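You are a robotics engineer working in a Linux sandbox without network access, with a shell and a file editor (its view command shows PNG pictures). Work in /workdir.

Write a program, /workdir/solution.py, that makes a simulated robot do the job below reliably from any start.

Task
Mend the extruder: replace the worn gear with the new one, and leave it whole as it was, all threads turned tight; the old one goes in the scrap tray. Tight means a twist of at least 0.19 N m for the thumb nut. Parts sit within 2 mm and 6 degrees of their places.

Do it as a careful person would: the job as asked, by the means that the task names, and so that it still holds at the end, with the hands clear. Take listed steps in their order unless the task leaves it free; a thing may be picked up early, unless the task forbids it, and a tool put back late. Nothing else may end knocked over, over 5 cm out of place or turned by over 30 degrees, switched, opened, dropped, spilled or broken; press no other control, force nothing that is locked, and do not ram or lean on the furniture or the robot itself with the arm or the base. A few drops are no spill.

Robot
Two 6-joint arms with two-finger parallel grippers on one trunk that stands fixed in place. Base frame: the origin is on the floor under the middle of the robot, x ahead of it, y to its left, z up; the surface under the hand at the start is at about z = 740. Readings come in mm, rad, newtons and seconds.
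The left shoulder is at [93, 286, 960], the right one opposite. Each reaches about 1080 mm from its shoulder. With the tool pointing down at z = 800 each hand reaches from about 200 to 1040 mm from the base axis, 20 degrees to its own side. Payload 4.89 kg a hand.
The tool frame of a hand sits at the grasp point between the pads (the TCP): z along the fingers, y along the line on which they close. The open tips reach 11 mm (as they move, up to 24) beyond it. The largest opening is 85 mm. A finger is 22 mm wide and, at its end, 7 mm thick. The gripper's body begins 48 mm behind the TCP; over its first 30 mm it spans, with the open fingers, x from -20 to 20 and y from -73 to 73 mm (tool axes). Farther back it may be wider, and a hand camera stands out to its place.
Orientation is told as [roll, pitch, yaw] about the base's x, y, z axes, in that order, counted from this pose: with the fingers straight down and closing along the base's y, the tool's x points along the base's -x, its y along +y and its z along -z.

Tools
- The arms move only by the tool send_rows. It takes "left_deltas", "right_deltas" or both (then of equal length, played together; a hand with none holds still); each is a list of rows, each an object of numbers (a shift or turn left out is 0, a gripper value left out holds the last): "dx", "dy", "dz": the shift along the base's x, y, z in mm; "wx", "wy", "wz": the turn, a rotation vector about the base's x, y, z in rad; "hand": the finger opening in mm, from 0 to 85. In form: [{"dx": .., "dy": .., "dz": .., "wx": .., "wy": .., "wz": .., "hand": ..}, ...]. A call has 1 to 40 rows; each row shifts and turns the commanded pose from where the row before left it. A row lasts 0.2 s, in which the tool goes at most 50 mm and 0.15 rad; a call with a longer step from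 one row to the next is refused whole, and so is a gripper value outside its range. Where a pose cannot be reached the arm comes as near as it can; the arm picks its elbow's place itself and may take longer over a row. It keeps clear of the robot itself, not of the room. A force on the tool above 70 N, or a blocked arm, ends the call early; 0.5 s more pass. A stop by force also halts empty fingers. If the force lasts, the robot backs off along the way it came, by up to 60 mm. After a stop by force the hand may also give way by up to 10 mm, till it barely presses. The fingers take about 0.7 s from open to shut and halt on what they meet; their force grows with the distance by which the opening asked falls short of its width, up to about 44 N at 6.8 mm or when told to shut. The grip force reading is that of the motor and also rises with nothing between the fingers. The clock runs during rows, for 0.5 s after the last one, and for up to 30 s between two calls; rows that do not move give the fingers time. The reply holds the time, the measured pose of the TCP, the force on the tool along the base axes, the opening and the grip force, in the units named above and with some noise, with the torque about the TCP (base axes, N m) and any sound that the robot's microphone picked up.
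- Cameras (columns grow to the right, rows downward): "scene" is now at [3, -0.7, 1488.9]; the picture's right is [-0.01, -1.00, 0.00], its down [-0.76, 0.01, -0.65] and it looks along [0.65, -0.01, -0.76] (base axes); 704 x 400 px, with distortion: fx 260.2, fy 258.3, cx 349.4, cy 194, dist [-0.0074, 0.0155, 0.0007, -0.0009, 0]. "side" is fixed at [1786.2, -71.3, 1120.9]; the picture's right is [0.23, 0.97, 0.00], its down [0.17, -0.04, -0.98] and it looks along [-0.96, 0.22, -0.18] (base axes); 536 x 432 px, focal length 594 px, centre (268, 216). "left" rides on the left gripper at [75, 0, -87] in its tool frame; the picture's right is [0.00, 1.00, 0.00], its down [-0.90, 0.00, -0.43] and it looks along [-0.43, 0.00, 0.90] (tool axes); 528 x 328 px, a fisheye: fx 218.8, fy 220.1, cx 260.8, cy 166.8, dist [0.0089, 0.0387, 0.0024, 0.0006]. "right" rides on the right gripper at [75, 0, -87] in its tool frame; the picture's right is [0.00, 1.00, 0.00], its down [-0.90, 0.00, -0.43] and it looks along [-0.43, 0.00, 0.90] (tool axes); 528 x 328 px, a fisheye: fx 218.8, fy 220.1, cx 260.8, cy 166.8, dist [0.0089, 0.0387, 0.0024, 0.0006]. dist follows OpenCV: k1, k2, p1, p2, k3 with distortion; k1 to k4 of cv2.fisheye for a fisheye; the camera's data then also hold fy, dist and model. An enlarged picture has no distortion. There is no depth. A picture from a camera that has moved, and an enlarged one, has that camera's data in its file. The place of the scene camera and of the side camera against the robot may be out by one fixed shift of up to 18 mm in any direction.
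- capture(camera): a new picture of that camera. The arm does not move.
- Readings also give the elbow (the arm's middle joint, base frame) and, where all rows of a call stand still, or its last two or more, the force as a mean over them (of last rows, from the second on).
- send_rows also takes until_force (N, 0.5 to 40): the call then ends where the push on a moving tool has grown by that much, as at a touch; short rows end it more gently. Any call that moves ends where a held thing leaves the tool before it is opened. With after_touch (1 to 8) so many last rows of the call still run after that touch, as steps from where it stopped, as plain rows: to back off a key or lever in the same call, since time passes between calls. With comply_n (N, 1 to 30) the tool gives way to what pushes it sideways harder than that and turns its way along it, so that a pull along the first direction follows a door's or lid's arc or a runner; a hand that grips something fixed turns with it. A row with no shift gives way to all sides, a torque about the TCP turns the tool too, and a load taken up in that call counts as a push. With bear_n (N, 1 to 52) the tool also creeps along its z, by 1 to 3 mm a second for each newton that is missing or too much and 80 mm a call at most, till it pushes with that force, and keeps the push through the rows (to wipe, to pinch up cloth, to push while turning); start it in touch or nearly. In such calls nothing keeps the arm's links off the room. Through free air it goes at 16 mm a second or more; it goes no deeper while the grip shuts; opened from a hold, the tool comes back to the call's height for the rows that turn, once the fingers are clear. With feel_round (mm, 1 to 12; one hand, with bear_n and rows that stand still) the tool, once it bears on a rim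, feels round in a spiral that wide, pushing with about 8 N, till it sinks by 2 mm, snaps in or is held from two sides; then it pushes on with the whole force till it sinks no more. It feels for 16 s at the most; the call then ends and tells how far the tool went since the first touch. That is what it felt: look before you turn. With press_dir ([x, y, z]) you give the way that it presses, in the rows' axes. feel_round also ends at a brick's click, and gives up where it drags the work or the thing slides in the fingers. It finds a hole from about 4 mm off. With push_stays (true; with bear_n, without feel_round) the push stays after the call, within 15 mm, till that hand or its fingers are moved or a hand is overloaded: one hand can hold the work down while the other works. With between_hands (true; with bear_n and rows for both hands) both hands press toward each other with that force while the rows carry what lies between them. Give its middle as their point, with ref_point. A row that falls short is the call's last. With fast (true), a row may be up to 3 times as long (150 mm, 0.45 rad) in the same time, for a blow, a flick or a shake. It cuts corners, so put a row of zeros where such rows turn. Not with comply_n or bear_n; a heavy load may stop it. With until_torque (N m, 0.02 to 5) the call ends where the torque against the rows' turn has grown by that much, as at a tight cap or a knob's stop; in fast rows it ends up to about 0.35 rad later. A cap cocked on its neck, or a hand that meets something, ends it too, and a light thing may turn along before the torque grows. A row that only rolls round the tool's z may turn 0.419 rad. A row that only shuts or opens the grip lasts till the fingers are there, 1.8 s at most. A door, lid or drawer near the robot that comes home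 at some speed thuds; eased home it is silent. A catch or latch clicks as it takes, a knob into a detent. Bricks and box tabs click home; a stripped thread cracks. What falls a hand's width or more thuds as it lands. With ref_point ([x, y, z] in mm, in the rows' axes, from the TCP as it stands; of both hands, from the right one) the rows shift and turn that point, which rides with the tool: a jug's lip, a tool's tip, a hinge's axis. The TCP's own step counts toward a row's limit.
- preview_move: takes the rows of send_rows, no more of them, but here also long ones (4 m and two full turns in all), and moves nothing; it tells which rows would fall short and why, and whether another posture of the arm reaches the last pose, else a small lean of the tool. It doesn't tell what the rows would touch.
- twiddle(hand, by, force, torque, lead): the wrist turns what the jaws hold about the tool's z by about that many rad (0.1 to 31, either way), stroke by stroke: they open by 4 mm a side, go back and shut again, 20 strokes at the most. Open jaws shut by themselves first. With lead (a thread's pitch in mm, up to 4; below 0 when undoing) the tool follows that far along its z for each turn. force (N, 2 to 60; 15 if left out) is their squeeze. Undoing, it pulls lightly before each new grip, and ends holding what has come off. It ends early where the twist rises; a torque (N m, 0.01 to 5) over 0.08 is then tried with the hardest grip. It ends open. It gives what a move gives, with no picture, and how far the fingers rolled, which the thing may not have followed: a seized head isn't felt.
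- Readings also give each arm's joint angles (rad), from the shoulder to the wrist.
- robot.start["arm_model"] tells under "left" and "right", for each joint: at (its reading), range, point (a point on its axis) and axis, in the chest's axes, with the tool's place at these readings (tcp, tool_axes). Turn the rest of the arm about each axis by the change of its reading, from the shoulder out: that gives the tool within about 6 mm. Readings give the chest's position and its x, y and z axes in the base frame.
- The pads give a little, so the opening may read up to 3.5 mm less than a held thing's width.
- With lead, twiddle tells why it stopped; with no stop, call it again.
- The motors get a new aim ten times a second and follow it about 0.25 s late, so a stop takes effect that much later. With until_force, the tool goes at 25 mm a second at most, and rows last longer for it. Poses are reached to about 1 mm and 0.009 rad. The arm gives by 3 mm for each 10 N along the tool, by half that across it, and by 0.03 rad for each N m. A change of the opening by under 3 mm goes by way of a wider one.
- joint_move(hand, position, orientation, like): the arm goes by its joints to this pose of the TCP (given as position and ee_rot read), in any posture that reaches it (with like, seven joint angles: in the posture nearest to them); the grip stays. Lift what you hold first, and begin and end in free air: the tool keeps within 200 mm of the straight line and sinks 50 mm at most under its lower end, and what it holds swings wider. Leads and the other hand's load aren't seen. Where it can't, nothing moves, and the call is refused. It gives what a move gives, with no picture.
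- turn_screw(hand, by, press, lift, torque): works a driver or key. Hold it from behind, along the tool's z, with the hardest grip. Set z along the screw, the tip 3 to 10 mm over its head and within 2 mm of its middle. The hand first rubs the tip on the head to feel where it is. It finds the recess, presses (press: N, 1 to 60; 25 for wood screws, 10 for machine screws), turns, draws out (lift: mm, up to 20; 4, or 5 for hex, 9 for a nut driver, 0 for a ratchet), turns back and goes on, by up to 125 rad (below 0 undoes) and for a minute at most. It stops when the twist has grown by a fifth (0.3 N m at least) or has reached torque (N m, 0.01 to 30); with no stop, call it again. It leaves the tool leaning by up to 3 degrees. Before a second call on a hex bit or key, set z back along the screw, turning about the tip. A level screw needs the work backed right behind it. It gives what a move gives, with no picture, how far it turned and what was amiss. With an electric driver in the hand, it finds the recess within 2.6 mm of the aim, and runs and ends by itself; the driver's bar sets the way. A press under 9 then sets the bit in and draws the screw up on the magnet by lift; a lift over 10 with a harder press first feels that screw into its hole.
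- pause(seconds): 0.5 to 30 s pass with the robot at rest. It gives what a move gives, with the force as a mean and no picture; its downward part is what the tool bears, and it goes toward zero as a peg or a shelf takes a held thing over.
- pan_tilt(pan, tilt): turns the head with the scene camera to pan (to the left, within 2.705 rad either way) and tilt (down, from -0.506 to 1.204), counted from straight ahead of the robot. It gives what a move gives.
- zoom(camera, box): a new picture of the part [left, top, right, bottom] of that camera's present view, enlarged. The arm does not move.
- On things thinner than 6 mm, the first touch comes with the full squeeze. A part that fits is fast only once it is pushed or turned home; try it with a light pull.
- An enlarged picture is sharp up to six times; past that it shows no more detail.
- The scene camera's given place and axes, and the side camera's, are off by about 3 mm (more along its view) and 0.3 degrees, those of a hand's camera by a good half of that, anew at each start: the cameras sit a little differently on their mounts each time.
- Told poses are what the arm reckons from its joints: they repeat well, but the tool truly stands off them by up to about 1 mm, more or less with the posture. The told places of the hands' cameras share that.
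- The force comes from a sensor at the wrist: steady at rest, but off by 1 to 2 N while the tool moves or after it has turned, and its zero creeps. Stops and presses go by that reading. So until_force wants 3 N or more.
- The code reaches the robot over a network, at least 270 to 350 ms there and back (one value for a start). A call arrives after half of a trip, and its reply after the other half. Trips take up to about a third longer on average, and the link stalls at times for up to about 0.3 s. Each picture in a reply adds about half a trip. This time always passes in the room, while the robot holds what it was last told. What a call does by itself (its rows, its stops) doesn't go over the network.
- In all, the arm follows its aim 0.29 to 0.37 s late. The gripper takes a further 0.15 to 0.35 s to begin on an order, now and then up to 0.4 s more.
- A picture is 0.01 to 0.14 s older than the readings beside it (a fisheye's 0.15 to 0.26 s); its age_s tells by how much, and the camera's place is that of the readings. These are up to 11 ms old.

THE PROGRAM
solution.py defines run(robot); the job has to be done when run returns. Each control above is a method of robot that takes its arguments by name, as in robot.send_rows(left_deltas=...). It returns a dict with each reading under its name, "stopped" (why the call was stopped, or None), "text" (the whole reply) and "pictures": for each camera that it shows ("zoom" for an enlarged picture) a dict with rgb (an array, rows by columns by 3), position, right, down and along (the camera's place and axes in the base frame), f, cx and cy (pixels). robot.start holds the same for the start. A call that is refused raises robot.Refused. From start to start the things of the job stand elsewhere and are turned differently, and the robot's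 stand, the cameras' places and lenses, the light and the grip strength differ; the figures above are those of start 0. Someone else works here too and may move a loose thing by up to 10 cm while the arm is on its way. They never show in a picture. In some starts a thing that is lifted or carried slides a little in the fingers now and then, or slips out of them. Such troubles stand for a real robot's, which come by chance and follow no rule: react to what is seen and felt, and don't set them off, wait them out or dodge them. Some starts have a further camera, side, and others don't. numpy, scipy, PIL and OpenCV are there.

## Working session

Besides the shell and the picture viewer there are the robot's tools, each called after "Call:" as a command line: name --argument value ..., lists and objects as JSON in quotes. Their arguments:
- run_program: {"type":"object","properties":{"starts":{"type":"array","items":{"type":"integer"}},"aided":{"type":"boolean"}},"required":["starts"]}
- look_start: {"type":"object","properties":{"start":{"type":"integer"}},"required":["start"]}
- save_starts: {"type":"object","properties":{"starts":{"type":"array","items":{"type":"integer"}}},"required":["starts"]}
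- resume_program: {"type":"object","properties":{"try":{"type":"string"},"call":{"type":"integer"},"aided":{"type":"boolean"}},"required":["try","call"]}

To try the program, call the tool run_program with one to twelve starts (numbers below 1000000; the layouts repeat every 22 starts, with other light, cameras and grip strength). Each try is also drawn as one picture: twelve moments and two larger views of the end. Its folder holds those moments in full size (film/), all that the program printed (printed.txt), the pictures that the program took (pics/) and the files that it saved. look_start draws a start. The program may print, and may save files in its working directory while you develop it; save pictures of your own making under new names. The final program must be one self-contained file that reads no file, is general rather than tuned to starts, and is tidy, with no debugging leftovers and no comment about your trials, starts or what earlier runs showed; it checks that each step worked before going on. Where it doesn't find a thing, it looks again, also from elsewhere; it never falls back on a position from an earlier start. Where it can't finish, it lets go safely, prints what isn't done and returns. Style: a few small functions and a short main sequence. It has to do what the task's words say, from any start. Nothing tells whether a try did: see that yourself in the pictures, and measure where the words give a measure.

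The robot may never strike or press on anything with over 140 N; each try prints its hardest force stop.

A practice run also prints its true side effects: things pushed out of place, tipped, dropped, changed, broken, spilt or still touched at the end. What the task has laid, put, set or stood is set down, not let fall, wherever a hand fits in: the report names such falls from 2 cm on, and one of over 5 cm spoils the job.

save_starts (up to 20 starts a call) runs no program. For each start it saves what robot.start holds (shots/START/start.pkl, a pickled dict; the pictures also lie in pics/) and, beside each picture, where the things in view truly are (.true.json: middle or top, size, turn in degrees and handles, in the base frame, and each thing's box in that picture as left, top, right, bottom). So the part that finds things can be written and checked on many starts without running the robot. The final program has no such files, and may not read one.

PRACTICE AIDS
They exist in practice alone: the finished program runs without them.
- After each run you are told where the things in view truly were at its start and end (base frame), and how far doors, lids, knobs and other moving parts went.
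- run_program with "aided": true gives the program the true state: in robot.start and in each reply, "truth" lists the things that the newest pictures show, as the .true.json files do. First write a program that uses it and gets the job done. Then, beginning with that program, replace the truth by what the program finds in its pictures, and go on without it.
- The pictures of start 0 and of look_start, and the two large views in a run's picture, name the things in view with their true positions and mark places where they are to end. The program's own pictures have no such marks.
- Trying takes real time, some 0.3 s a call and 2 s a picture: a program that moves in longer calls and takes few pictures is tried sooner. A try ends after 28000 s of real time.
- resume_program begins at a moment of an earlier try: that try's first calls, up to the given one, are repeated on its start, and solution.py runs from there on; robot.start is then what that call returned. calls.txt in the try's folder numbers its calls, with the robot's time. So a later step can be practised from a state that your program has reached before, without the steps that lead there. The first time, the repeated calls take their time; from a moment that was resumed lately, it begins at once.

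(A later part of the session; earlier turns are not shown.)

```bash
cd /workdir; sed -n 1,420p dev/p3_job.py
```

```text
# ---------------------------------------------------------------- finding things

GOOD_MATCH = 0.5
SURE_MATCH = 0.72
# Tilts at which a small part may lie, each with the doubt that a match at that tilt deserves.
TILTS = {0: 0, 180: 0, 90: 0, 104: 0, 20: 0.1, 160: 0.1, 45: 0.1, 135: 0.1}
LOOSE = (3, 3, 6, 0.05, 0.05, 0.2)
RESTING = (3, 3, 0, 0, 0, 0.2)
SINKING = (0, 0, 3, 0, 0, 0)


@dataclass(eq=False)
class Part:
    name: str
    shape: Shape
    colour: tuple
    width: float = 0.0          # between the fingers
    depth: float = 0.0          # of the finger tips below its top
    turns: tuple = ALL_ROUND    # of the hand against the seat, where the fingers have room
    seat: np.ndarray = None     # its pose in the extruder
    pose: np.ndarray = None     # where it was last seen or left
    tight: bool = False
    blocked: tuple = ()         # aims at which the hand has just failed to grip it

    def over_seat(self, within=4.0):
        return self.seat is not None and apart(self.pose[:, 3], self.seat[:, 3]) < within

    def seated(self):
        return self.over_seat(1.5) and abs(self.pose[2, 3] - self.seat[2, 3]) < 1 and self.upright()

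    def upright(self):
        return self.pose[2, 2] > 0.7

    def lying(self):
        return abs(self.pose[2, 2]) <= 0.7


class Job:
    """The working hand and what is known of the things on the bench."""

    def __init__(self, robot):
        self.robot = robot
        self.hand = self.extruder = None
        self.head_error = np.zeros(3)
        across = (-np.pi / 2, np.pi / 2)
        self.nuts = [Part(f"{which} thumb nut", NUT, STEEL, 25.8, 11) for which in ("near", "far")]
        self.cover = Part("cover", COVER, ORANGE, 38, 9.5, (0, np.pi))
        self.worn_gear = Part("worn gear", GEAR, DARK, 16, 6.5, across)
        self.new_gear = Part("new gear", GEAR, BRASS, 16, 6.5, across)
        self.tray = Part("scrap tray", TRAY, RED)
        self.parts = [*self.nuts, self.cover, self.worn_gear, self.new_gear]


def find_extruder(job):
    """Look about with the head for the orange cover with its two nuts."""
    level = BENCH - EXTRUDER.foot
    for pan in (0.0, 0.5, -0.5):
        job.robot.pan_tilt(pan=pan, tilt=0.75)
        view = job.robot.capture(camera="scene")["pictures"]["scene"]
        patches = Plan(view, [700, 0, level], 550).patches(ORANGE, COVER.area)
        fits = [match(enlarge(job.robot, "scene", view, place, 100), CLOSED,
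                      attitudes(CLOSED, place + CLOSED.foot * UP), 30, RESTING)
                for place, bench in sorted(patches, key=lambda patch: -patch[1])[:5] if bench > 0.25]
        for pose, quality in sorted(fits, key=lambda fit: -fit[1])[:1]:
            if quality > GOOD_MATCH:
                job.extruder = pose
                return
    raise Unfinished("the extruder was not found")


def find_station(job):
    """The extruder's place on the bench, turned so that y points to where most of the bench is."""
    station = pose_of(at_height(job.extruder[:, 3], BENCH), heading(job.extruder[:, 0]))
    plan = Plan(overview(job), station[:3, 3], 400)
    edges = np.percentile(to_local(station, plan.grid[plan.bench > 0])[:, 1], [1, 99])
    return station if edges.sum() > 0 else station @ pose_of([0, 0, 0], np.pi)


def choose_hand(job):
    """The left hand works if it reaches the extruder; the other one gets out of the way."""
    station, middle = find_station(job), job.extruder[:3, 3]
    hands = [Hand(job.robot, side, station) for side in ("left", "right")]
    if not hands[0].reaches(np.r_[middle + 40 * UP, hands[0].bearing(middle), 0, 0]):
        hands.reverse()
    job.hand = hands[0]
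    hands[1].retire()


def measure(hand, shape, pose, reach, freedom, turns=(0,)):
    """Look closely at a fixed thing, again if need be, and return its pose."""
    for _ in range(3):
        picture = hand.look(pose[:3, 3], shape.radius + reach)
        poses = [nudged(pose, [0, 0, 0, 0, 0, turn]) for turn in turns]
        found, quality = match(picture, shape, poses, reach, freedom)
        if quality > GOOD_MATCH:
            return found
        hand.hover(hand.aim, 0.7 * (hand.aim[3] - hand.bearing(hand.aim)) + 0.4)
    raise Unfinished("the hand's camera does not make out the extruder")


def measure_seats(job, reach):
    """Measure the closed extruder from above, and note where each part belongs."""
    job.hand.hover(job.extruder[:3, 3], height=TRAVEL + reach)
    pose = measure(job.hand, CLOSED, job.extruder, reach, RESTING, np.arange(-4, 5) * 0.04)
    if pose[:3, 0] @ (pose[:3, 3] - job.hand.base) < 0:
        pose = pose @ pose_of([0, 0, 0], np.pi)
    job.head_error += job.extruder[:3, 3] - pose[:3, 3]
    job.extruder, job.hand.station[:2, 3] = pose, pose[:2, 3]
    places = [(x, 0, 12.5) for x in STUDS] + [(0, 0, 0), (0, 0, -17.5), (0, 0, -17.5)]
    for part, place in zip(job.parts, places):
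        part.seat = part.pose = pose @ pose_of(place)
    job.new_gear.pose = None


def calibrate_camera(job):
    """Look at one nut from several sides: what turns with the hand is the camera's error."""
    hand, seat = job.hand, job.nuts[0].seat
    terms, sightings = [], []
    for twist in (-2.1, 2.1, 0.0):
        hand.hover(seat[:3, 3], twist)
        sightings.append(measure(hand, NUT, seat, 12, LOOSE)[:3, 3] - seat[:3, 3])
        terms.append(np.c_[hand.pose[:3, :3], np.eye(3, 2)])
    hand.camera["position"] -= np.linalg.lstsq(np.vstack(terms), np.hstack(sightings), rcond=None)[0][:3]


def levels_under(job, part, point):
    """The heights of the surfaces on which the part could rest at a point."""
    if part is job.tray:
        return [BENCH]
    if in_tray(job, point):
        return [BENCH + 4]
    spot = to_local(job.extruder, point)
    levels = [job.extruder[2, 3] + top for _, half_x, half_y, _, _, top in EXTRUDER.prisms[:3]
              if abs(spot[0]) < half_x and abs(spot[1]) < half_y]
    if apart(point, part.seat[:, 3]) < 6:
        levels.append(part.seat[2, 3] + part.shape.foot)
    return levels or [BENCH]


def in_tray(job, point):
    tray = job.tray.pose
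    return tray is not None and (np.abs(to_local(tray, point)) < [48, 36, 12]).all()


def recognise(job, part, ground, reach):
    """Look for the part within reach of a point of the ground. Notes its pose if it is there."""
    shape, fits = part.shape, []
    picture = job.hand.look(ground - shape.foot * UP, shape.radius + reach)
    for tilt, doubt in (TILTS if shape.round else {0: 0, 12: 0.05, 28: 0.1}).items():
        pose, quality = match(picture, shape, attitudes(shape, ground, tilt), reach, LOOSE)
        fits.append((quality - doubt + likeness(job, part, picture, pose), pose))
        if fits[-1][0] > SURE_MATCH:
            break
    quality, pose = max(fits, key=lambda fit: fit[0])
    if quality < GOOD_MATCH:
        return False
    pose = settled(job, part, picture, pose)
    if not shape.round and part.pose is not None and pose[:3, 0] @ part.pose[:3, 0] < 0:
        pose = pose @ pose_of([0, 0, 0], np.pi)
    part.pose = pose
    return True


def likeness(job, part, picture, pose):
    """What the place and colour of a match add to its quality, or take from it."""
    twins = [other.pose[:, 3] for other in job.parts
             if other is not part and other.shape is part.shape and other.pose is not None]
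    if (BODY.contains(to_local(job.extruder, pose[:3, 3]), 2)
            or any(apart(pose[:, 3], twin) < 10 for twin in twins)):
        return -1
    if part.shape is not GEAR:
        return -0.06 if part.shape is NUT else 0
    pixels = project(picture, to_base(pose, 0.9 * GEAR.points))
    red, green, blue = sample(picture["rgb"], pixels[None])[0].T.astype(float)
    brass = blue < 0.55 * green - 4
    dull = ~brass & (green < 110) & (red < 1.6 * green + 5) & (blue < green)
    own, other = (brass, dull) if part is job.new_gear else (dull, brass)
    return 0.2 * own.mean() - 0.16 if own.mean() > other.mean() else -1


def settled(job, part, picture, pose):
    """A part that seems to rest squarely on a known surface is fitted again as doing so."""
    shape, axis = part.shape, pose[:3, 2]
    tilt = np.arccos(np.clip(axis[2], -1, 1))
    square = round(tilt / (np.pi / 2)) * np.pi / 2
    resting = pose_of(pose[:3, 3], heading(axis if square else pose[:3, 0]), square)
    gap = min((shape.lowest(resting) - z for z in levels_under(job, part, pose[:3, 3])), key=abs)
    if abs(gap) > 0.035 * np.linalg.norm(pose[:3, 3] - picture["position"]) or abs(tilt - square) > 0.15:
        return pose
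    resting[:3, 3] = along_sight(picture, pose[:3, 3], pose[2, 3] - gap)
    return refine(picture, shape, resting, RESTING)[0]


def ground_of(part):
    return at_height(part.pose[:, 3], part.shape.lowest(part.pose))


def overview(job):
    picture = job.robot.capture(camera="scene")["pictures"]["scene"]
    return picture | {"position": picture["position"] - job.head_error}


def search_pictures(job):
    """Pictures of the bench from more and more places."""
    hand, middle = job.hand, job.extruder[:3, 3]
    yield overview(job)
    yield hand.capture()
    for twist in (0.0, 2.2, -2.2):
        hand.hover(middle + 130 * unit(hand.base - middle), twist, BENCH + 290)
        yield hand.capture()
    hand.retire()
    yield overview(job)


def likely_places(job, part):
    """Points of the ground where the part may be: where it was, where its colour shows, and on
    top of the extruder."""
    station = job.hand.station
    middle = to_base(station, 1.3 * part.shape.top * UP)
    known = [] if part.pose is None else [ground_of(part)]
    last = (known + [middle])[0]
    yield from known
    if known and part.seat is not None:
        top = COVER.top if part is job.cover or job.cover.seated() else BODY.top
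        known += [to_base(part.seat, part.shape.foot * UP),
                  *to_base(job.extruder, [(x, 0, top) for x in (*STUDS, 0)])]
    for picture in search_pictures(job):
        patches = Plan(picture, middle, 460).patches(part.colour, part.shape.area)
        places = [(apart(place, last) / 800 - bench, *place[:2]) for place, bench in patches
                  if to_local(station, place)[1] < FREE_DEPTH + 80
                  and (apart(place, middle) < (430 if bench > 0.4 else 120) or in_tray(job, place))]
        for _, x, y in sorted(places)[:3]:
            yield np.array([x, y, BENCH])
        yield from known


def locate(job, part):
    """Bring the hand over the part, wherever it now is, and measure how it lies."""
    hand, visited = job.hand, []
    for ground in likely_places(job, part):
        visits = sum(apart(ground, place) < 20 for place in visited)
        visited.append(ground)
        if visits < 3:
            if visits or apart(hand.aim, ground) > 25 or abs(hand.aim[4]) > 0.55:
                hand.hover(ground, (0.0, 1.5, -1.5)[visits])
            elif hand.aim[2] < TRAVEL - 5:
                hand.travel(hand.overhead(hand.aim))
            if recognise(job, part, ground, 45 if part is job.tray else 32):
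                return
    raise Unfinished(f"the {part.name} was not found")


def clear_spot(job, room):
    """A point of bare bench near the extruder, in easy reach and with room around it."""
    middle = at_height(job.extruder[:, 3], BENCH)
    for _ in range(2):
        plan = Plan(overview(job), middle, 380)
        free = plan.bench * ~EXTRUDER.contains(to_local(job.extruder, plan.grid), 15)
        for part in job.parts:
            if part.pose is not None:
                free[apart(plan.grid.T, part.pose[:, 3]).T < 15] = 0
        rooms = cv2.distanceTransform(free, cv2.DIST_L2, 5) * plan.CELL
        away, out = (apart(plan.grid.T, point).T for point in (middle, job.hand.base))
        merit = np.minimum(rooms, room + 35) - 0.2 * away - np.maximum(np.abs(out - 650) - 190, 0)
        best = np.where(rooms > room, merit, -np.inf).argmax()
        if rooms.flat[best] > room:
            return plan.grid.reshape(-1, 3)[best]
        job.hand.hover(middle)
    raise Mishap("no clear spot shows on the bench")


# ---------------------------------------------------------------- handling things

CLEAR = 20.0
PITCH = 1.0
THREAD_TURNS = 6
TIGHT = 0.19


def workable(hand, aim):
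    return hand.reaches(aim) and hand.reaches(raised(aim, CLEAR))


def easiest(job, aims, cost=lambda aim: 0):
    """The cheapest of the aims that the hand can reach and rise from."""
    for aim in sorted(aims, key=lambda aim: job.hand.effort(aim) + cost(aim)):
        if workable(job.hand, aim):
            return aim
    raise Mishap("it is out of reach")


def crowding(job, aim, opening, plan=None):
    """How near the hand comes to the extruder, and to anything else that the plan shows."""
    points = to_base(pose_at(aim), hand_points(opening))
    local = to_local(job.extruder, points)
    cost = sum(EXTRUDER.contains(local, margin).sum() / (1 + margin) for margin in (0, 3, 9))
    if plan is not None:
        taken = plan.taken(points)
        cost += 3 * taken[:12].mean() + taken[12:].mean()
    return cost


def placing_aims(hand, load, place, yaws):
    """The aims at which a load held in that pose stands upright with its middle at the place."""
    axis = load[:3, 2]
    lean = [-np.arcsin(axis[0]), np.arctan2(axis[1], axis[2])]
    return [np.r_[place - to_base(pose_of([0, 0, 0], yaw, *lean), load[:3, 3]),
                  hand.wound(place, yaw), lean] for yaw in yaws]


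def seating_aims(hand, part, load):
    yaw = heading(part.seat[:, 0]) - (0 if part.shape.round else heading(load[:, 0]))
    turns = part.turns if part.shape.round else [0]
    aims = placing_aims(hand, load, part.seat[:3, 3], yaw + np.array(turns))
    return [aim for aim in aims if workable(hand, aim)]


def grip_aim(hand, part, yaw, lean, shift):
    """Where the hand grips the part, whose middle then lies that far along the hand's x."""
    middle = part.pose[:3, 3]
    tips = middle[2] + (-5 if part.lying() else part.shape.top - part.depth)
    if not part.shape.round:
        yaw += wrap(heading(part.pose[:, 0]) - yaw, np.pi)
    return np.r_[to_base(pose_of(middle, yaw), [-shift, 0, 0])[:2],
                 tips + 23.5 * np.cos(lean) + 11 * abs(np.sin(lean)), hand.wound(middle, yaw), lean, 0]


def grip_choices(part):
    """The yaws, leans and shifts that suit the way the part lies."""
    if part.lying():
        shift = 13 + part.shape.foot
        return heading(-part.pose[:, 2]) + np.arange(4) * np.pi / 2, LEANS[:3], [shift, -shift]
    if not part.upright():
        return ALL_ROUND, [-0.45], [0]
    if part.over_seat():
        return heading(part.seat[:, 0]) + np.array(part.turns), LEANS, [0]
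    if part.shape.round:
        return ALL_ROUND, LEANS, [0, -4, 4]
    return heading(part.pose[:, 0]) + np.array([0, np.pi]), LEANS, [0, -15, 15, -30, 30]


def grip_width(part, yaw):
    if part.upright():
        return part.width
    by_the_ends = abs(part.pose[:2, 2] @ [-np.sin(yaw), np.cos(yaw)]) > 0.7
    return part.shape.top - part.shape.foot if by_the_ends else 2 * part.shape.radius


def grip_opening(part, yaw):
    return grip_width(part, yaw) + (10 if part.lying() else 13)


def choose_grip(job, part):
    """The yaw, lean and shift with most room from which the part can also go to its seat."""
    hand = job.hand
    plan = None if part.over_seat() else Plan(hand.capture(), ground_of(part) + 5 * UP, 200)
    yaws, leans, shifts = grip_choices(part)

    def cost(grip):
        yaw, lean, shift = grip
        aim = grip_aim(hand, part, *grip)
        return (hand.effort(aim) + 0.08 * abs(shift - shifts[0] - 7 * abs(lean))
                + (2.5 if part.lying() and yaw != yaws[0] else 0)
                + (crowding(job, aim, grip_opening(part, yaw), plan) if plan else 0)
                + sum(4 * np.cos(aim[3] - old[3])**8 / (1 + (apart(aim, old) / 12)**2)
                      for old in part.blocked))

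    for grip in sorted(product(yaws, leans, shifts), key=cost):
        aim = grip_aim(hand, part, *grip)
        load = np.linalg.inv(pose_at(aim)) @ part.pose
        if workable(hand, aim) and (not part.upright()
                                    or 3 * len(seating_aims(hand, part, load)) >= len(part.turns)):
            return grip
    raise Mishap("it is out of reach")


def squeeze(hand, width, by, *aims, tied=True):
    """Ask the fingers for that much less than the width, and go on to the aims."""
    hand.move(*aims, opening=width - by, tied=tied)
    if abs(hand.read("grip_width") - width) > 2.5:
        raise Mishap("the fingers did not close on it")


def grasp(job, part):
    """Grip the part, after a last look from just above it."""
    hand = job.hand
    grip = choose_grip(job, part)
    before, in_place = part.pose, part.seated()
    hand.move(opening=grip_opening(part, grip[0]))
    hand.travel(raised(grip_aim(hand, part, *grip), CLEAR + 5 * part.lying()))
    if not recognise(job, part, ground_of(part), 8) or part.pose[:3, 2] @ before[:3, 2] < 0.95:
        raise Mishap("it is no longer where it was")
    if in_place and part.seated():
        part.seat = nudged(part.seat, np.r_[part.pose[:3, 3] - part.seat[:3, 3], 0, 0, 0])
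    aim = grip_aim(hand, part, *grip)
    part.blocked += (aim,)
    if apart(aim, hand.aim) > 0.4:
        hand.move(raised(aim, hand.aim[2] - aim[2]))
    if hand.move(aim, step=3, until_force=6):
        if hand.aim[2] > aim[2] + 3:
            raise Mishap("the fingers met something beside it")
        hand.move(raised(hand.aim, 1))
    squeeze(hand, grip_width(part, grip[0]), 8, tied=part.over_seat())
    part.blocked = ()
    hand.load, hand.gripped_at = np.linalg.inv(hand.pose) @ part.pose, aim
    hand.load[1, 3] = 0


def release(hand, part):
    """Let go of the part and rise from it."""
    part.pose, hand.load = hand.pose @ hand.load, None
    hand.move(opening=hand.read("grip_width") + 12)
    hand.move(raised(hand.aim, CLEAR), step=10)


def check_load(hand, part):
    """Look at the held part, and note how far it has sunk in the fingers."""
    expected = hand.pose @ hand.load
```

```bash
cd /workdir; sed -n 421,900p dev/p3_job.py
```

```text
    picture = hand.look(expected[:3, 3], part.shape.radius + 10)
    poses = [nudged(expected, [0, 0, -sunk, 0, 0, 0]) for sunk in range(11)]
    pose, quality = match(picture, part.shape, poses, 3, LOOSE)
    tilted = pose[:3, 2] @ expected[:3, 2] < np.cos(0.1)
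    if quality < GOOD_MATCH or tilted or apart(pose[:, 3], expected[:, 3]) > 2.5:
        raise Mishap("it has shifted in the fingers")
    hand.load = np.linalg.inv(hand.pose) @ match(picture, part.shape, poses, 0, SINKING)[0]


def set_down(job, part, aim):
    """Lower the held part from above the aim until it rests, and let go."""
    hand = job.hand
    hand.travel(raised(aim, 14))
    if not hand.move(raised(aim, -12), step=2, until_force=4):
        raise Mishap("nothing bears it there")
    release(hand, part)


def park(job, part):
    """Stand the held part on a clear spot of the bench."""
    hand = job.hand
    place = clear_spot(job, part.shape.radius + 10) - part.shape.foot * UP
    aims = placing_aims(hand, hand.load, place, ALL_ROUND)
    set_down(job, part, easiest(job, aims, lambda aim: crowding(job, aim, part.width + 12)))


def tip_up(job, part):
    """Set the held part down with the hand leaning far over, so that it makes a quarter turn."""
    hand, lean = job.hand, 1.0
    place = clear_spot(job, 40)
    height = BENCH - part.shape.lowest(pose_of([0, 0, 0], 0, lean) @ hand.load)
    aims = [np.r_[place[:2], height, hand.wound(place, yaw), lean, 0] for yaw in ALL_ROUND]
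    set_down(job, part, easiest(job, aims, lambda aim: crowding(job, aim, 40)
                                - apart(to_base(pose_at(aim), 242 * UP), job.extruder[:, 3]) / 100))


def lay_down(job, part):
    """Lay the held part on a clear spot, where it can be gripped the right way round."""
    hand, place = job.hand, clear_spot(job, 40)
    height = BENCH - part.shape.lowest(hand.load)
    set_down(job, part, np.r_[place[:2], height, hand.bearing(place) + np.pi / 4, 0, 0])


def put_aside(job, part):
    """Set the held part down on the bench, upright or a step nearer to it."""
    axis = job.hand.load[:3, 2]
    if axis[2] > 0.7:
        park(job, part)
    elif min(axis[0], axis[2]) < -0.6:
        tip_up(job, part)
    else:
        lay_down(job, part)


def insert(job, part, above=0.0):
    """Lower the held part over its studs or shaft, to at most that far above its seat."""
    hand = job.hand
    hand.travel(raised(easiest(job, seating_aims(hand, part, hand.load)), CLEAR + 6))
    check_load(hand, part)
    aim = easiest(job, seating_aims(hand, part, hand.load))
    hand.move(raised(aim, hand.aim[2] - aim[2]))
    hand.move(raised(aim, -2), step=2, until_force=5)
    if hand.aim[2] > aim[2] + above + 2.5:
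        hand.feel_in()
    if hand.aim[2] > aim[2] + above + 2.5:
        raise Mishap("it does not go down into its place")
    return aim


def spin(hand, nut, seated, turns, force):
    """Turn the gripped nut along its thread, stroke by stroke; turns over 0 undo it. seated is
    the hand's aim with the nut right down."""
    def aim_at(yaw, lift):
        return np.r_[raised(seated, np.clip(lift, 0.3, PITCH * THREAD_TURNS + 0.3))[:3], yaw, seated[4:]]

    yaws = hand.bearing(seated) + np.sign(turns) * np.linspace(-2.9, 2.9, 59)
    yaws = [yaw for yaw in yaws if hand.reaches(raised(aim_at(yaw, 0), 10))]
    yaw, lift, left = hand.aim[3], hand.aim[2] - seated[2], 2 * np.pi * turns
    while abs(left) > 0.05:
        if np.sign(turns) * (yaws[-1] - yaw) < 0.1:
            yaw = yaws[0]
            hand.move(aim_at(yaw, lift), opening=nut.width + 9)
        stroke = min(yaws[-1] - yaw, left, key=abs)
        yaw, lift, left = yaw + stroke, lift + PITCH * stroke / (2 * np.pi), left - stroke
        squeeze(hand, nut.width, force, aim_at(yaw, lift))


def unscrew(hand, nut):
    """Turn the gripped nut until a light pull lifts it."""
    lift = nut.pose[2, 3] - nut.seat[2, 3]
    seated = raised(hand.aim, -lift)
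    for turns in (max(THREAD_TURNS + 0.3 - lift / PITCH, 1), 1, 1, 1):
        spin(hand, nut, seated, turns, 8)
        aim = hand.aim.copy()
        if not hand.move(raised(aim, 4), step=1, tied=True, until_force=5):
            return
        hand.move(aim, tied=True)
    raise Mishap("it does not come off its stud")


def wrench(hand, nut, seated):
    """Turn the nut on in small steps with the hardest grip. Returns the twist that it bore."""
    aim = np.r_[seated[:3], hand.bearing(seated) + 0.5, seated[4:]]
    hand.move(aim, opening=nut.width + 9, rests=3)
    idle = peak = hand.read("moment")[2]
    squeeze(hand, nut.width, 12)
    for _ in range(10):
        aim[3] -= 0.1
        hand.move(aim, tied=True)
        peak = max(peak, hand.read("moment")[2])
        if peak - idle > TIGHT + 0.1:
            break
    hand.move(hand.aim, opening=nut.width + 9, rests=3)
    return peak - max(idle, hand.read("moment")[2])


def screw_on(hand, nut, seated):
    """Run the gripped nut down with a light grip, then turn it tight."""
    turns = (hand.aim[2] - seated[2]) / PITCH + 0.8
    for _ in range(4):
        spin(hand, nut, seated, -turns, 3.3)
        twist = wrench(hand, nut, seated)
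        nut.tight = twist > TIGHT + 0.04
        if nut.tight:
            return
        turns = 1.5 if twist < TIGHT / 2 else 0
    raise Mishap("it does not turn tight")


# ---------------------------------------------------------------- the steps

def take_off(job, part):
    """Take a nut or the cover off the extruder and put it aside. Returns whether that is done."""
    if not EXTRUDER.contains(to_local(job.extruder, at_height(part.pose[:, 3], BENCH + 20)), 15):
        return True
    grasp(job, part)
    if part.shape is NUT and part.over_seat():
        unscrew(job.hand, part)
    put_aside(job, part)
    return False


def scrap(job, part):
    """Put the part into the scrap tray. Returns whether it is there."""
    hand = job.hand
    locate(job, job.tray)
    if in_tray(job, part.pose[:3, 3]):
        return True
    locate(job, part)
    grasp(job, part)
    locate(job, job.tray)
    middle = job.tray.pose[:3, 3]
    aims = []
    for twist, lean in [(0, lean) for lean in LEANS] + [(2.8, 0.75), (2.8, 0.95)]:
        held = pose_of([0, 0, 0], hand.bearing(middle) + twist, lean) @ hand.load
        aims.append(np.r_[middle[:2] - held[:2, 3], BENCH + 4 - part.shape.lowest(held),
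                          hand.bearing(middle) + twist, lean, 0])
    aim = easiest(job, aims, lambda aim: crowding(job, aim, part.width + 12))
    hand.travel(raised(aim, 40))
    if not recognise(job, job.tray, ground_of(job.tray), 10) or apart(job.tray.pose[:, 3], middle) > 12:
        raise Mishap("the tray is no longer where it was")
    set_down(job, part, aim)
    return False


def put_on(job, part):
    """Bring the part to its seat; a nut is screwed tight. Returns whether that is done."""
    hand, is_nut = job.hand, part.shape is NUT
    if part.seated() and part.tight == is_nut:
        return True
    grasp(job, part)
    if not part.upright():
        put_aside(job, part)
        return False
    if is_nut and part.over_seat():
        screw_on(hand, part, easiest(job, seating_aims(hand, part, hand.load)))
    elif is_nut:
        screw_on(hand, part, insert(job, part, PITCH * THREAD_TURNS))
    else:
        insert(job, part)
    release(hand, part)
    return False


def free_hand(job, part):
    """After a mishap: leave a nut on its thread, set down whatever else is held, and rise."""
    hand = job.hand
    for way in (put_aside, put_aside, lambda *both: set_down(*both, hand.gripped_at)):
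        if hand.holds():
            offset = to_local(part.seat, (hand.pose @ hand.load)[:3, 3])
            if part.shape is not NUT or (np.abs(offset) > [4, 4, 9]).any():
                with suppress(Mishap):
                    way(job, part)
    if hand.holds():
        release(hand, part)
    else:
        hand.move(opening=hand.read("grip_width") + 8)
    hand.travel(hand.overhead(hand.aim))
    hand.move(opening=50)


def see_to(job, step, part):
    """Look at the part and work on it, until the step reports that it is done."""
    for _ in range(16):
        try:
            locate(job, part)
            if step(job, part):
                return
        except (Mishap, job.robot.Refused) as mishap:
            print(f"{part.name}: {mishap}")
            free_hand(job, part)
        except Unfinished:
            free_hand(job, part)
            raise
    raise Unfinished("a step went wrong too often")


def run(robot):
    job = Job(robot)
    near_nut, far_nut, cover, worn_gear, new_gear = job.parts
    steps = [(take_off, near_nut), (take_off, far_nut), (take_off, cover), (scrap, worn_gear),
             (put_on, new_gear), (put_on, cover), (put_on, far_nut), (put_on, near_nut),
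             (scrap, worn_gear)]
    try:
        find_extruder(job)
        choose_hand(job)
        measure_seats(job, 40)
        calibrate_camera(job)
        measure_seats(job, 8)
        while steps:
            see_to(job, *steps[0])
            steps.pop(0)
        print("The extruder is mended.")
    except (Unfinished, Mishap, robot.Refused) as reason:
        undone = ", ".join(f"{step.__name__.replace('_', ' ')} the {part.name}" for step, part in steps)
        print(f"Stopped, because {reason}. Not done: {undone}.")
    if job.hand:
        job.hand.retire()
```

```bash
cd /workdir; cat dev/harness.py; cat dev/x_drop.py; cat dev/lg.py; cat dev/mv.py; cat dev/py; cat dev/base.py; cat dev/ed.py
```

```text
# ================================================================ DEV HARNESS (not for the final file)
import pickle as _pk, traceback as _tb, json as _js
np.set_printoptions(precision=2, suppress=True, linewidth=200)
_S = dict(t=0.0, n=0, truth=None, job=None, robot=None)
_LOG, _M, _PL = [], [], []
def _log(*a): _LOG.append('%7.1f ' % _S['t'] + ' '.join(str(x) for x in a))
_print = print
def print(*a):
    _log('PRINT', *a); _print('%.0f' % _S['t'], *a)
def _d(p): return '%s tilt %.1f/%.0f yaw %.1f' % (p[:3, 3], np.degrees(np.arccos(np.clip(p[2, 2], -1, 1))), np.degrees(heading(p[:3, 2])), np.degrees(heading(p[:3, 0])))
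def _sn(shape): return [k for k, v in globals().items() if v is shape][0]
def _near(p):
    T = [t for t in (_S['truth'] or []) if 'centre' in t and t['name'] in ('thumb nut', 'new gear', 'worn gear', 'extruder cover', 'scrap tray')]
    if not T: return ''
    t = min(T, key=lambda t: np.linalg.norm(np.array(t['centre']) - p))
    return 'TRUE %s %s yaw %s tilt %s' % (t['name'], t['centre'], t['yaw'], t.get('tilt'))
def _pack(pic):
    p = {k: v for k, v in pic.items() if k not in ('rgb', 'shades')}
    p['jpg'] = cv2.imencode('.jpg', pic['rgb'], [cv2.IMWRITE_JPEG_QUALITY, 96])[1].tobytes()
    return p
class _Spy:
    def __init__(s, robot): s._r = robot; s.start = robot.start; s.Refused = robot.Refused
    def __getattr__(s, name):
        def call(**k):
            r = getattr(s._r, name)(**k); _S['n'] += 1
            _S['t'] = r.get('time', _S['t'])
            if r.get('truth'): _S['truth'] = r['truth']
            h = 'right' if 'right_deltas' in k else 'left' if 'left_deltas' in k or not _S['job'].hand else _S['job'].hand.side
            rows = k.get(h + '_deltas', [])
            o = ' '.join('%s=%s' % (a, b) for a, b in k.items() if 'deltas' not in a)
            if name in ('send_rows', 'pause'):
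                x = [l for l in r['text'].split('\n') if not l.startswith(('left', 'right', 'chest', 'head', 'time')) and l.strip() and l.strip() != (r['stopped'] or '').strip()]
                _log('  #%d' % _S['n'], 'n%d' % len(rows), ('h%.1f' % rows[0]['hand']) if rows and 'hand' in rows[0] else '', o, r[h + '_position'], r[h + '_ee_rot'], 'F', r[h + '_force'], 'Mz', r[h + '_moment'][2], 'w', r[h + '_grip_width'], 'g', r[h + '_grasp_force'], 'STOP ' + r['stopped'][:110] if r['stopped'] else '', '| ' + ' | '.join(x)[:300] if x else '')
            else: _log('  #%d' % _S['n'], name, o)
            return r
        return call
def _wrap(name):
    f = globals()[name]
    def g(*a, **k):
        _log('>', name, *[x.name for x in a if isinstance(x, Part)], *[x.__name__ for x in a if callable(x)])
        r = f(*a, **k)
        if r is not None: _log('<', name, np.array(r) if isinstance(r, tuple) else r)
        if name == 'recognise' and r: _log('  POSE', a[1].name, _d(a[1].pose), 'seat', None if a[1].seat is None else a[1].pose[:3, 3] - a[1].seat[:3, 3], _near(a[1].pose[:3, 3]))
        if name in ('grasp', 'check_load'): _log('  LOAD', a[1].name, _d(_S['job'].hand.load))
        if name == 'calibrate_camera': _log('  CAM', a[0].hand.camera['position'], a[0].head_error)
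        return r
    g.__name__ = name; globals()[name] = g
for _n in 'find_extruder measure_seats calibrate_camera recognise locate clear_spot choose_grip grasp release check_load set_down park tip_up insert spin unscrew wrench screw_on free_hand see_to'.split():
    if _n in globals(): _wrap(_n)
_match = match
def match(picture, shape, poses, reach, freedom):
    pose, q = _match(picture, shape, poses, reach, freedom)
    if _S.get('pic') is picture:
        if q - (0.1 if 15 < np.degrees(np.arccos(abs(poses[0][2, 2]) - 1e-9)) < 50 else 0) < _M[-1]['q'] or freedom is SINKING: return pose, q
        _M.pop(); _LOG.pop()
    _S['pic'] = picture
    _log('  M%d' % len(_M), _sn(shape), 'q %.2f' % q, _d(pose), _near(pose[:3, 3]))
    h = _S['job'].hand
    _M.append(dict(pic=_pack(picture), shape=_sn(shape), poses=poses, reach=reach, freedom=freedom, pose=pose, q=q, t=_S['t'], truth=_S['truth'], hand=h and h.pose, load=h and h.load, by=_tb.extract_stack()[-2].name))
    return pose, q
_plan_init = Plan.__init__
def _pi(s, picture, centre, reach):
    _plan_init(s, picture, centre, reach); _log('  P%d' % len(_PL)); _PL.append(dict(pic=_pack(picture), centre=centre, reach=reach, t=_S['t']))
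Plan.__init__ = _pi
_job_init = Job.__init__
def _ji(s, robot): _job_init(s, robot); _S['job'] = s
Job.__init__ = _ji
_run = run
def run(robot):
    try: _run(_Spy(robot))
    except Exception: print(_tb.format_exc()[-900:])
    finally:
        open('log.txt', 'w').write('\n'.join(_LOG) + '\n'); _pk.dump((_M, _PL), open('log.pkl', 'wb'))

# ---- fault injection
_rng = np.random.default_rng()
_S['plan_drop'] = False; _S['drops'] = {}
_g2 = grasp
def grasp(job, part):
    _g2(job, part)
    n = _S['drops'].get(part.name, 0)
    _S['plan_drop'] = part.upright() and n < 1 and _rng.random() < ((0.5 if part is job.worn_gear else 0.0) if part.over_seat() else 0.3 if part is job.cover else 0.9)
    _S['part'] = part; _S['late'] = part.over_seat()
_ga = _Spy.__getattr__
def _ga2(s, name):
    call = _ga(s, name)
    if name != 'send_rows': return call
    def c(**k):
        rows = k.get('left_deltas', [])
        if _S['plan_drop'] and len(k) == 1 and len(rows) > 8 and 'hand' not in rows[0]:
            _S['plan_drop'] = False; p = _S['part']; _S['drops'][p.name] = _S['drops'].get(p.name, 0) + 1
            i = int(_rng.integers(3, 7)); w = _S['job'].hand.opening
            rows = [dict(r) for r in rows[:i + 6]]; rows[i]['hand'] = w + 16
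            _log('INJECT', p.name, i)
            call(left_deltas=rows); r = call(left_deltas=[{'hand': w}]); r['stopped'] = 'injected drop'
            return r
        return call(**k)
    return c
_Spy.__getattr__ = _ga2
def print(*a): 
    _log('PRINT', *a)
    if not str(a[0]).endswith('injected drop'): _print('%.0f' % _S['t'], str(a[0])[:900 if 'Error' in str(a[0]) else 70])
"""lg.py run from_pattern to_pattern [filter]"""
import sys,re
L=open('runs/'+sys.argv[1]+'/log.txt').read().split('\n')
def idx(p,a=0):
    try: t=float(p); return next((i for i in range(a,len(L)) if L[i][:7].strip() and float(L[i][:7])>=t),len(L))
    except ValueError: return next((i for i in range(a,len(L)) if re.search(p,L[i])),len(L))
a=idx(sys.argv[2]); b=idx(sys.argv[3],a+1); f=sys.argv[4] if len(sys.argv)>4 else ''
for l in L[a:b]:
    if re.search(r'zoom cam|capture cam|[<>] recognise|> (clear_spot|choose_grip|locate|spin|release|check_load|set_down)',l) or not re.search(f,l): continue
    l=re.sub(r'\s+',' ',l).replace(', ',' ').replace('thumb ','').replace('until_force','uf').replace('tilt 0.0/','t0/').replace('[ ','[').replace(' ]',']').replace('extruder ','')
    l=re.sub(r't0/\S+ ','',l); l=re.sub(r'STOP stopped in row \d+ \(\w+ hand\): the force on the tool changed.*','TOUCH',l)
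    l=re.sub(r'\[(-?0\.0(?:0\d)?) (-?0\.0(?:0\d)?) (\S+)\] F',r'y\3 F',l); l=re.sub(r'F \[(\S+) (\S+) (\S+)\]',lambda m:'F %d %d %d'%tuple(round(float(x)) for x in m.groups()),l)
    l=re.sub(r' Mz \S+','',l); l=re.sub(r'seat \[[^\]]*\d\d\.[^\]]*\]','',l)
    if re.match(r' ?\S+ M\d+',l): l=l.split('TRUE')[0]
    print(l[:230])
import sys,pickle,time,glob; sys.path.insert(0,'dev')
from sol import *
from PIL import Image
np.set_printoptions(precision=2,suppress=True,linewidth=200)
def load(n):
    M,P=pickle.load(open(f'runs/{n}/log.pkl','rb')); return M,P
def pic(m):
    p=dict(m['pic']); p['rgb']=cv2.imdecode(np.frombuffer(p.pop('jpg'),'u1'),1); return p
def draw(pic,shape,pose,txt=''):
    im=pic['rgb'].copy()
    if pose is not None:
        for u,v in project(pic,shape.edges(pose,pic['position'])[0])[::2]: cv2.circle(im,(int(u*16),int(v*16)),14,(0,255,255),-1,cv2.LINE_AA,4)
    cv2.putText(im,txt,(4,24),0,.8,(0,0,0),4); cv2.putText(im,txt,(4,24),0,.8,(255,255,0),2)
    return im
def sheet(ims,fn='pics/a.png',nc=4,size=400):
    ims=[cv2.resize(m,(size,size*m.shape[0]//m.shape[1]),interpolation=cv2.INTER_AREA) for m in ims]
    h=max(m.shape[0] for m in ims)
    W=np.zeros((-(-len(ims)//nc)*h,min(nc,len(ims))*size,3),'u1')
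    for i,m in enumerate(ims): W[i//nc*h:i//nc*h+m.shape[0],i%nc*size:i%nc*size+size]=m
    Image.fromarray(W).save(fn)
def desc(p): return f"{p[:3,3]} tilt {np.degrees(np.arccos(min(1,p[2,2]))):.1f}/{np.degrees(heading(p[:3,2])):.0f} yaw {np.degrees(heading(p[:3,0])):.1f}"
def plan(m,txt=''):
    p=pic(m); P=Plan(p,m['centre'],m['reach'])
    im=sample(p['rgb'],project(p,P.grid),cv2.BORDER_CONSTANT)
    im[P.bench>0]=np.minimum(im[P.bench>0]*[.6,.8,1.2],255)
    im=im[::-1].copy(); cv2.putText(im,txt,(4,18),0,.6,(0,255,255),2); return im
if __name__=='__main__':
    ims=[]
    for a in sys.argv[1:]:
        if 'start' in a: M,P=load(a); n=a.split('start')[1]
        elif a[0]=='P': ims.append(plan(P[int(a[1:])],n+' '+a))
        elif a[0]=='R': ims.append(draw(pic(P[int(a[1:])]),None,None,n+' '+a))
        else: m=M[int(a)]; ims.append(draw(pic(m),globals()[m['shape']],m['pose'],f"{n} M{a} {m['q']:.2f}"))
    sheet(ims)
#!/bin/bash
cd /workdir; python -c "import sys; sys.path.insert(0,'dev'); from mv import *; exec(sys.stdin.read())" "$@"
import numpy as np, cv2, pickle, time
T0=time.time()
from scipy.spatial.transform import Rotation as Rot
R0=np.diag([-1.,1.,-1.])
class Arm:
    def __init__(s,robot,side):
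        s.robot=robot; s.side=side; s.r=robot.start
    @property
    def pos(s): return np.array(s.r[s.side+'_position'],float)
    @property
    def rot(s): return Rot.from_euler('xyz',s.r[s.side+'_ee_rot'])
    @property
    def force(s): return np.array(s.r[s.side+'_force'],float)
    @property
    def width(s): return s.r[s.side+'_grip_width']
    def show(s,tag=''):
        r=s.r;h=s.side
        print(tag,'t',r['time'],r[h+'_position'],r[h+'_ee_rot'],'F',r[h+'_force'],'Mz',r[h+'_moment'][2],'w',r[h+'_grip_width'],'g',r[h+'_grasp_force'],(r['stopped'] or '')[:75])
    def rows(s,rows,**k):
        s.r=s.robot.send_rows(**{s.side+'_deltas':rows},**k); return s.r
    def go(s,p,yaw=None,rot=None,hand=None,step=45,**k):
        if rot is None: rot=s.rot if yaw is None else Rot.from_euler('z',yaw)
        d=np.array(p,float)-s.pos; w=(rot*s.rot.inv()).as_rotvec()
        n=int(max(1,np.ceil(np.linalg.norm(d)/step),np.ceil(np.linalg.norm(w)/0.14)))
        row=dict(zip(['dx','dy','dz','wx','wy','wz'],[float(x) for x in np.r_[d,w]/n]))
        if hand is not None: row['hand']=hand
        rows=[row]*n+[{}]
        while rows:
            s.rows(rows[:40],**k); rows=rows[40:]
            if s.r['stopped']: break
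        return s.r
    def grip(s,w): return s.rows([{'hand':w},{},{}])
def things(r,name): return [t for t in r['truth'] if t['name']==name] if isinstance(r['truth'],list) else [t for t in r['truth']['things'] if t['name']==name]
def project(pic,P):
    P=np.asarray(P,float)-pic['position']
    x,y,z=P@pic['right'],P@pic['down'],P@pic['along']
    if pic.get('model')=='fisheye':
        r=np.hypot(x,y); t=np.arctan2(r,z); k=pic['dist']
        s=t*(1+k[0]*t**2+k[1]*t**4+k[2]*t**6+k[3]*t**8)/np.maximum(r,1e-9); a,b=x*s,y*s
    else:
        a,b=x/z,y/z
        if pic.get('model')=='radial':
            k1,k2,p1,p2,k3=pic['dist']; r2=a*a+b*b; s=1+k1*r2+k2*r2**2+k3*r2**3
            a,b=a*s+2*p1*a*b+p2*(r2+2*a*a),b*s+p1*(r2+2*b*b)+2*p2*a*b
    return np.stack([pic['f']*a+pic['cx'],pic.get('fy',pic['f'])*b+pic['cy']],-1)
def camnow(pic0,r0,r,side):
    Ra=Rot.from_euler('xyz',r0[side+'_ee_rot']); Rb=Rot.from_euler('xyz',r[side+'_ee_rot']); D=Rb*Ra.inv()
    p=dict(pic0)
    for k in('right','down','along'): p[k]=D.apply(pic0[k])
    p['position']=D.apply(pic0['position']-np.array(r0[side+'_position']))+r[side+'_position']
    return p
def zoomat(A,P,rad,pic0=None):
    robot=A.robot
    if not hasattr(A,'pic0'):
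        if A.side in robot.start.get('pictures',{}) and A.side+'_position' in robot.start: A.pic0=(robot.start['pictures'][A.side],robot.start)
        else: A.pic0=(robot.capture(camera=A.side)['pictures'][A.side],A.r)
    pic=camnow(*A.pic0,A.r,A.side)
    u,v=project(pic,P); h=max(rad*pic['f']/np.linalg.norm(np.array(P)-pic['position']),30)
    r=robot.zoom(camera=A.side,box=[max(0,int(u-h)),max(0,int(v-h)),min(528,int(u+h)),min(328,int(v+h))])
    LOG.append((r['pictures']['zoom'],{k:v for k,v in A.r.items() if k!='pictures'},r.get('truth')))
    pickle.dump(LOG,open('log.pkl','wb'))
    return r
LOG=[]
def tr(r,*names):
    print('   truth',[(t['name'],t['centre'],t['yaw'],t['tilt']) for t in r.get('truth',[]) if t['name'] in names])
def extra(r):
    print('   |'+' | '.join(l for l in r['text'].split('\n') if not l.startswith(('left_','right_','chest','head','time','left joints','right joints'))))
KEYS=['dx','dy','dz','wx','wy','wz']
class Hand(Arm):
    def __init__(s,robot,side):
        super().__init__(robot,side); s.sync()
    @property
    def twist(s):
        q=s.r[s.side+'_joint angles']; return q[6] if s.side=='left' else -q[6]
    def sync(s):
        q=s.r[s.side+'_joint angles']; y=q[6]-q[0] if s.side=='left' else q[0]-q[6]
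        e=s.r[s.side+'_ee_rot'][2]; s.yaw=e+2*np.pi*np.round((y-e)/2/np.pi)
        s.cmd=s.pos; s.lean=(s.rot*Rot.from_euler('z',-s.yaw)).as_rotvec()
    def path(s,p=None,yaw=None,lean=(0,0,0),step=45,hand=None):
        p=s.cmd if p is None else np.array(p,float); yaw=s.yaw if yaw is None else yaw; lean=np.array(lean,float)
        n=int(max(1,np.ceil(np.linalg.norm(p-s.cmd)/step),np.ceil((abs(yaw-s.yaw)+np.linalg.norm(lean-s.lean))/0.145)))
        R=[Rot.from_rotvec(s.lean+(lean-s.lean)*t)*Rot.from_euler('z',s.yaw+(yaw-s.yaw)*t) for t in np.linspace(0,1,n+1)]
        rows=[dict(zip(KEYS,map(float,np.r_[(p-s.cmd)/n,(b*a.inv()).as_rotvec()]))) for a,b in zip(R,R[1:])]
        if hand is not None: rows[0]['hand']=hand
        s.cmd,s.yaw,s.lean=p,yaw,lean
        return rows
    def roll(s,by,dz=0,step=.415):
        n=int(np.ceil(abs(by)/step)); s.yaw+=by; s.cmd=s.cmd+[0,0,dz]
        return [dict(wz=by/n,dz=dz/n) if dz else dict(wz=by/n)]*n if n else []
    def play(s,rows,tag='',**k):
        while rows:
            s.rows(rows[:40],**k); rows=rows[40:]
            if s.r['stopped']: break
        s.show(tag+' e=%s'%np.round(s.pos-s.cmd,1))
        if 'bear_n' in k or 'sound' in s.r['text'] or 'hear' in s.r['text']: extra(s.r)
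        if s.r['stopped'] or 'bear_n' in k or 'comply_n' in k or np.abs(s.pos-s.cmd).max()>.85: s.sync()
        return s.r
    def to(s,p,yaw=None,tag='to',hand=None,step=45,lean=(0,0,0),**k):
        rows=[]
        if yaw is not None and abs(yaw-s.yaw)>.6 and np.linalg.norm(s.lean)<.02: rows=s.path()+s.roll(yaw-s.yaw)
        return s.play(rows+s.path(p,yaw,lean,step,hand),tag,**k)
import re
class F:
    def __init__(s,n): s.n='/workdir/dev/'+{1:'p1_vision.py',2:'p2_hand.py',3:'p3_job.py'}.get(n,n); s.s=open(s.n).read()
    def rep(s,a,b):
        assert s.s.count(a)==1,(s.s.count(a),a); s.s=s.s.replace(a,b); s.save()
    def fn(s,name,new):
        m=re.search(r'^( *)def %s\(.*?\n(?=\n+\1(?:def |class |@|# --|[A-Z_]+ =)|\n\n+\S|\Z)'%name,s.s,re.S|re.M); assert m,name
        if new: s.s=s.s[:m.start()]+new.strip('\n')+'\n'+s.s[m.end():]
        else: s.s=s.s[:m.start()].rstrip('\n')+'\n'+s.s[m.end():]
        s.save()
    def save(s): open(s.n,'w').write(s.s)
```

```bash
cd /workdir; python dev/lg.py 019_start157 "see_to new" 350 | cut -c1-220 | head -90
```

```text
 284.7 > see_to new gear put_on
 284.7 P6
 289.3 #116 n7 [655.2 -59.5 868.0] y-0.505 F -1 0 -1 w 28.0 g 0.1 
 289.3 M25 GEAR q 0.69 [649.89 -58.87 755.78] tilt 0.8/13 yaw -2.7 
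 289.3 POSE new gear [649.39 -58.41 758.] yaw -2.8  TRUE new gear [649.0 -59.0 758.0] yaw -12.0 tilt 0
 289.3 > grasp new gear
 289.3 P7
 289.3 < choose_grip [5.76 0. 0.]
 294.5 #119 n1 h29.0 [655.4 -59.4 868.0] y-0.505 F -1 0 -1 w 28.8 g 0.1 
 296.3 #120 n4 [649.8 -58.7 803.6] y-0.522 F -1 0 -1 w 28.8 g 0.1 
 296.3 M26 GEAR q 0.75 [649.95 -58.54 757.07] tilt 0.6/-62 yaw 2.6 
 296.3 POSE new gear [649.56 -58.36 758.] yaw 0.2  TRUE new gear [649.0 -59.0 758.0] yaw -12.0 tilt 0
 298.4 #122 n7 uf=6 [649.8 -59.1 800.4] y-0.522 F 0 0 1 w 28.8 g 0.7 TOUCH
 298.4 PRINT new gear: the fingers met something beside it
 298.4 > free_hand new gear
 300.0 #123 n1 h36.8 [649.7 -58.8 800.6] y-0.522 F 1 0 0 w 36.8 g 0.0 
 301.9 #124 n4 [649.4 -58.5 868.6] y-0.522 F 0 0 0 w 36.8 g 0.2 
 303.6 #125 n1 h50.0 [649.5 -58.6 868.7] y-0.522 F 0 0 0 w 50.0 g 0.1 
 303.6 M27 GEAR q 0.73 [649.9 -58.53 757.18] tilt 0.8/-32 yaw -1.6 
 303.6 POSE new gear [649.73 -58.43 758.] yaw -5.9  TRUE new gear [649.0 -59.0 758.0] yaw -12.0 tilt 0
 303.6 > grasp new gear
 303.6 P8
 303.6 < choose_grip [2.97 -0.36 -4.]
 306.4 #128 n1 h29.0 [649.5 -58.6 868.7] y-0.522 F 0 0 0 w 28.8 g 0.1 
 313.1 #129 n28 [645.1 -59.0 805.8] [-0.004 -0.356 2.964] F -3 -2 0 w 28.8 g 0.1 
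 313.1 M28 GEAR q 0.38 [648.69 -58.16 757.29] tilt 0.7/175 yaw -3.1 
 313.1 PRINT new gear: it is no longer where it was
 313.1 > free_hand new gear
 316.4 #131 n1 h36.8 [645.1 -59.0 805.9] [-0.004 -0.356 2.964] F -3 -2 0 w 36.8 g 0.0 
 318.3 #132 n4 [645.2 -59.0 868.0] [-0.002 -0.36 2.963] F -4 -1 0 w 36.8 g 0.0 
 319.9 #133 n1 h50.0 [645.2 -59.0 868.1] [0.0 -0.36 2.963] F -4 -2 0 w 50.0 g 0.1 
 319.9 M29 GEAR q 0.50 [648.31 -57.8 756.22] tilt 1.7/-176 yaw -1.0 
 319.9 P9
 330.9 #136 n35 [655.1 -58.4 868.0] y1.003 F 4 1 0 w 50.0 g 0.1 
 330.9 M30 GEAR q 0.71 [649.92 -57.9 757.81] tilt 0.9/-47 yaw 2.7 
 330.9 POSE new gear [649.94 -58.05 758.] yaw 4.3  TRUE new gear [649.0 -59.0 758.0] yaw -12.0 tilt 0
 330.9 > grasp new gear
 330.9 P10
 330.9 < choose_grip [2.97 -0.36 -4.]
 333.9 #139 n1 h29.0 [655.1 -58.4 868.5] y1.002 F 4 1 0 w 28.8 g 0.0 
 342.8 #140 n39 [645.3 -58.6 805.8] [0.007 -0.361 2.963] F -3 -1 1 w 28.8 g 0.0 
 342.8 M31 GEAR q 0.40 [648.82 -57.99 757.35] tilt 0.9/-123 yaw 1.0 
 342.8 PRINT new gear: it is no longer where it was
 342.8 > free_hand new gear
 346.2 #142 n1 h36.8 [645.2 -58.5 805.8] [0.007 -0.361 2.963] F -3 -2 0 w 36.8 g 0.1 
 348.0 #143 n4 [645.3 -58.5 867.9] [0.007 -0.361 2.963] F -4 -2 0 w 36.8 g 0.0 
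 349.8 #144 n1 h50.0 [645.3 -58.5 867.8] [0.007 -0.361 2.963] F -4 -2 0 w 50.0 g 0.1 
 349.8 M32 GEAR q 0.50 [648.41 -57.63 756.27] tilt 1.8/-173 yaw 2.5 
 349.8 P11
```

```bash
cd /workdir; python dev/mv.py 019_start157 25 26 28 29 30 P7 R7 R8; grep -n "choose_grip \[" runs/018_start135/log.txt runs/016_start3/log.txt | head -30; ls runs/019_start157; grep -n "M[0-9] CLOSED" runs/019_start157/log.txt | cut -c1-150
```

```text
runs/018_start135/log.txt:39:   25.7 < choose_grip [5.85 0.   0.  ]
runs/018_start135/log.txt:96:  120.1 < choose_grip [5.85 0.   0.  ]
runs/018_start135/log.txt:153:  213.4 < choose_grip [0.78 0.   0.  ]
runs/018_start135/log.txt:208:  246.7 < choose_grip [-0.79  0.    0.  ]
runs/018_start135/log.txt:265:  276.5 < choose_grip [5.59 0.   4.  ]
runs/018_start135/log.txt:307:  302.8 < choose_grip [5.59 0.   4.  ]
runs/018_start135/log.txt:350:  331.1 < choose_grip [-0.69  0.    0.  ]
runs/018_start135/log.txt:393:  361.0 < choose_grip [5.76 0.   0.  ]
runs/018_start135/log.txt:439:  388.1 < choose_grip [0.87 0.   4.  ]
runs/018_start135/log.txt:460:  399.0 < choose_grip [0.7 0.  4. ]
runs/018_start135/log.txt:481:  407.8 < choose_grip [0.87 0.   4.  ]
runs/018_start135/log.txt:524:  439.0 < choose_grip [5.76 0.   0.  ]
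runs/018_start135/log.txt:592:  551.8 < choose_grip [5.76 0.   0.  ]
runs/018_start135/log.txt:634:  579.0 < choose_grip [5.93 0.   0.  ]
runs/018_start135/log.txt:662:  591.4 < choose_grip [5.93 0.   0.  ]
runs/016_start3/log.txt:41:   26.0 < choose_grip [5.84 0.   0.  ]
runs/016_start3/log.txt:98:  124.7 < choose_grip [5.84 0.   0.  ]
runs/016_start3/log.txt:155:  217.8 < choose_grip [0.78 0.   0.  ]
runs/016_start3/log.txt:194:  245.3 < choose_grip [-0.79  0.    0.  ]
runs/016_start3/log.txt:253:  275.4 < choose_grip [5.76 0.   0.  ]
runs/016_start3/log.txt:295:  303.5 < choose_grip [-0.7  0.   0. ]
runs/016_start3/log.txt:337:  332.2 < choose_grip [5.76 0.   0.  ]
runs/016_start3/log.txt:370:  347.5 < choose_grip [5.59 0.   0.  ]
runs/016_start3/log.txt:438:  459.7 < choose_grip [5.59 0.   0.  ]
calls.txt
film
film.png
log.pkl
log.txt
pics
printed.txt
solution.py
6:    1.2   M0 CLOSED q 0.26 [966.34  45.9  804.5 ] tilt 0.0/0 yaw 51.3 TRUE thumb nut [734.0, -23.0, 817.0] yaw -135.0 tilt 0
8:    1.2   M1 CLOSED q 0.83 [705.02 -49.53 804.5 ] tilt 0.0/0 yaw -134.6 TRUE extruder cover [704.0, -53.0, 804.0] yaw -135.0 tilt 0
10:    1.2   M2 CLOSED q 0.29 [ 980.23 -166.71  804.5 ] tilt 0.0/0 yaw 110.4 TRUE thumb nut [734.0, -23.0, 817.0] yaw -135.0 tilt 0
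17:   11.5   M3 CLOSED q 0.89 [701.11 -51.6  804.5 ] tilt 0.0/0 yaw -134.9 TRUE extruder cover [704.0, -53.0, 804.0] yaw -135.0 tilt 0
32:   26.4   M7 CLOSED q 0.94 [703.64 -52.54 804.5 ] tilt 0.0/0 yaw 45.2 TRUE extruder cover [704.0, -53.0, 804.0] yaw -135.0 tilt 0
```

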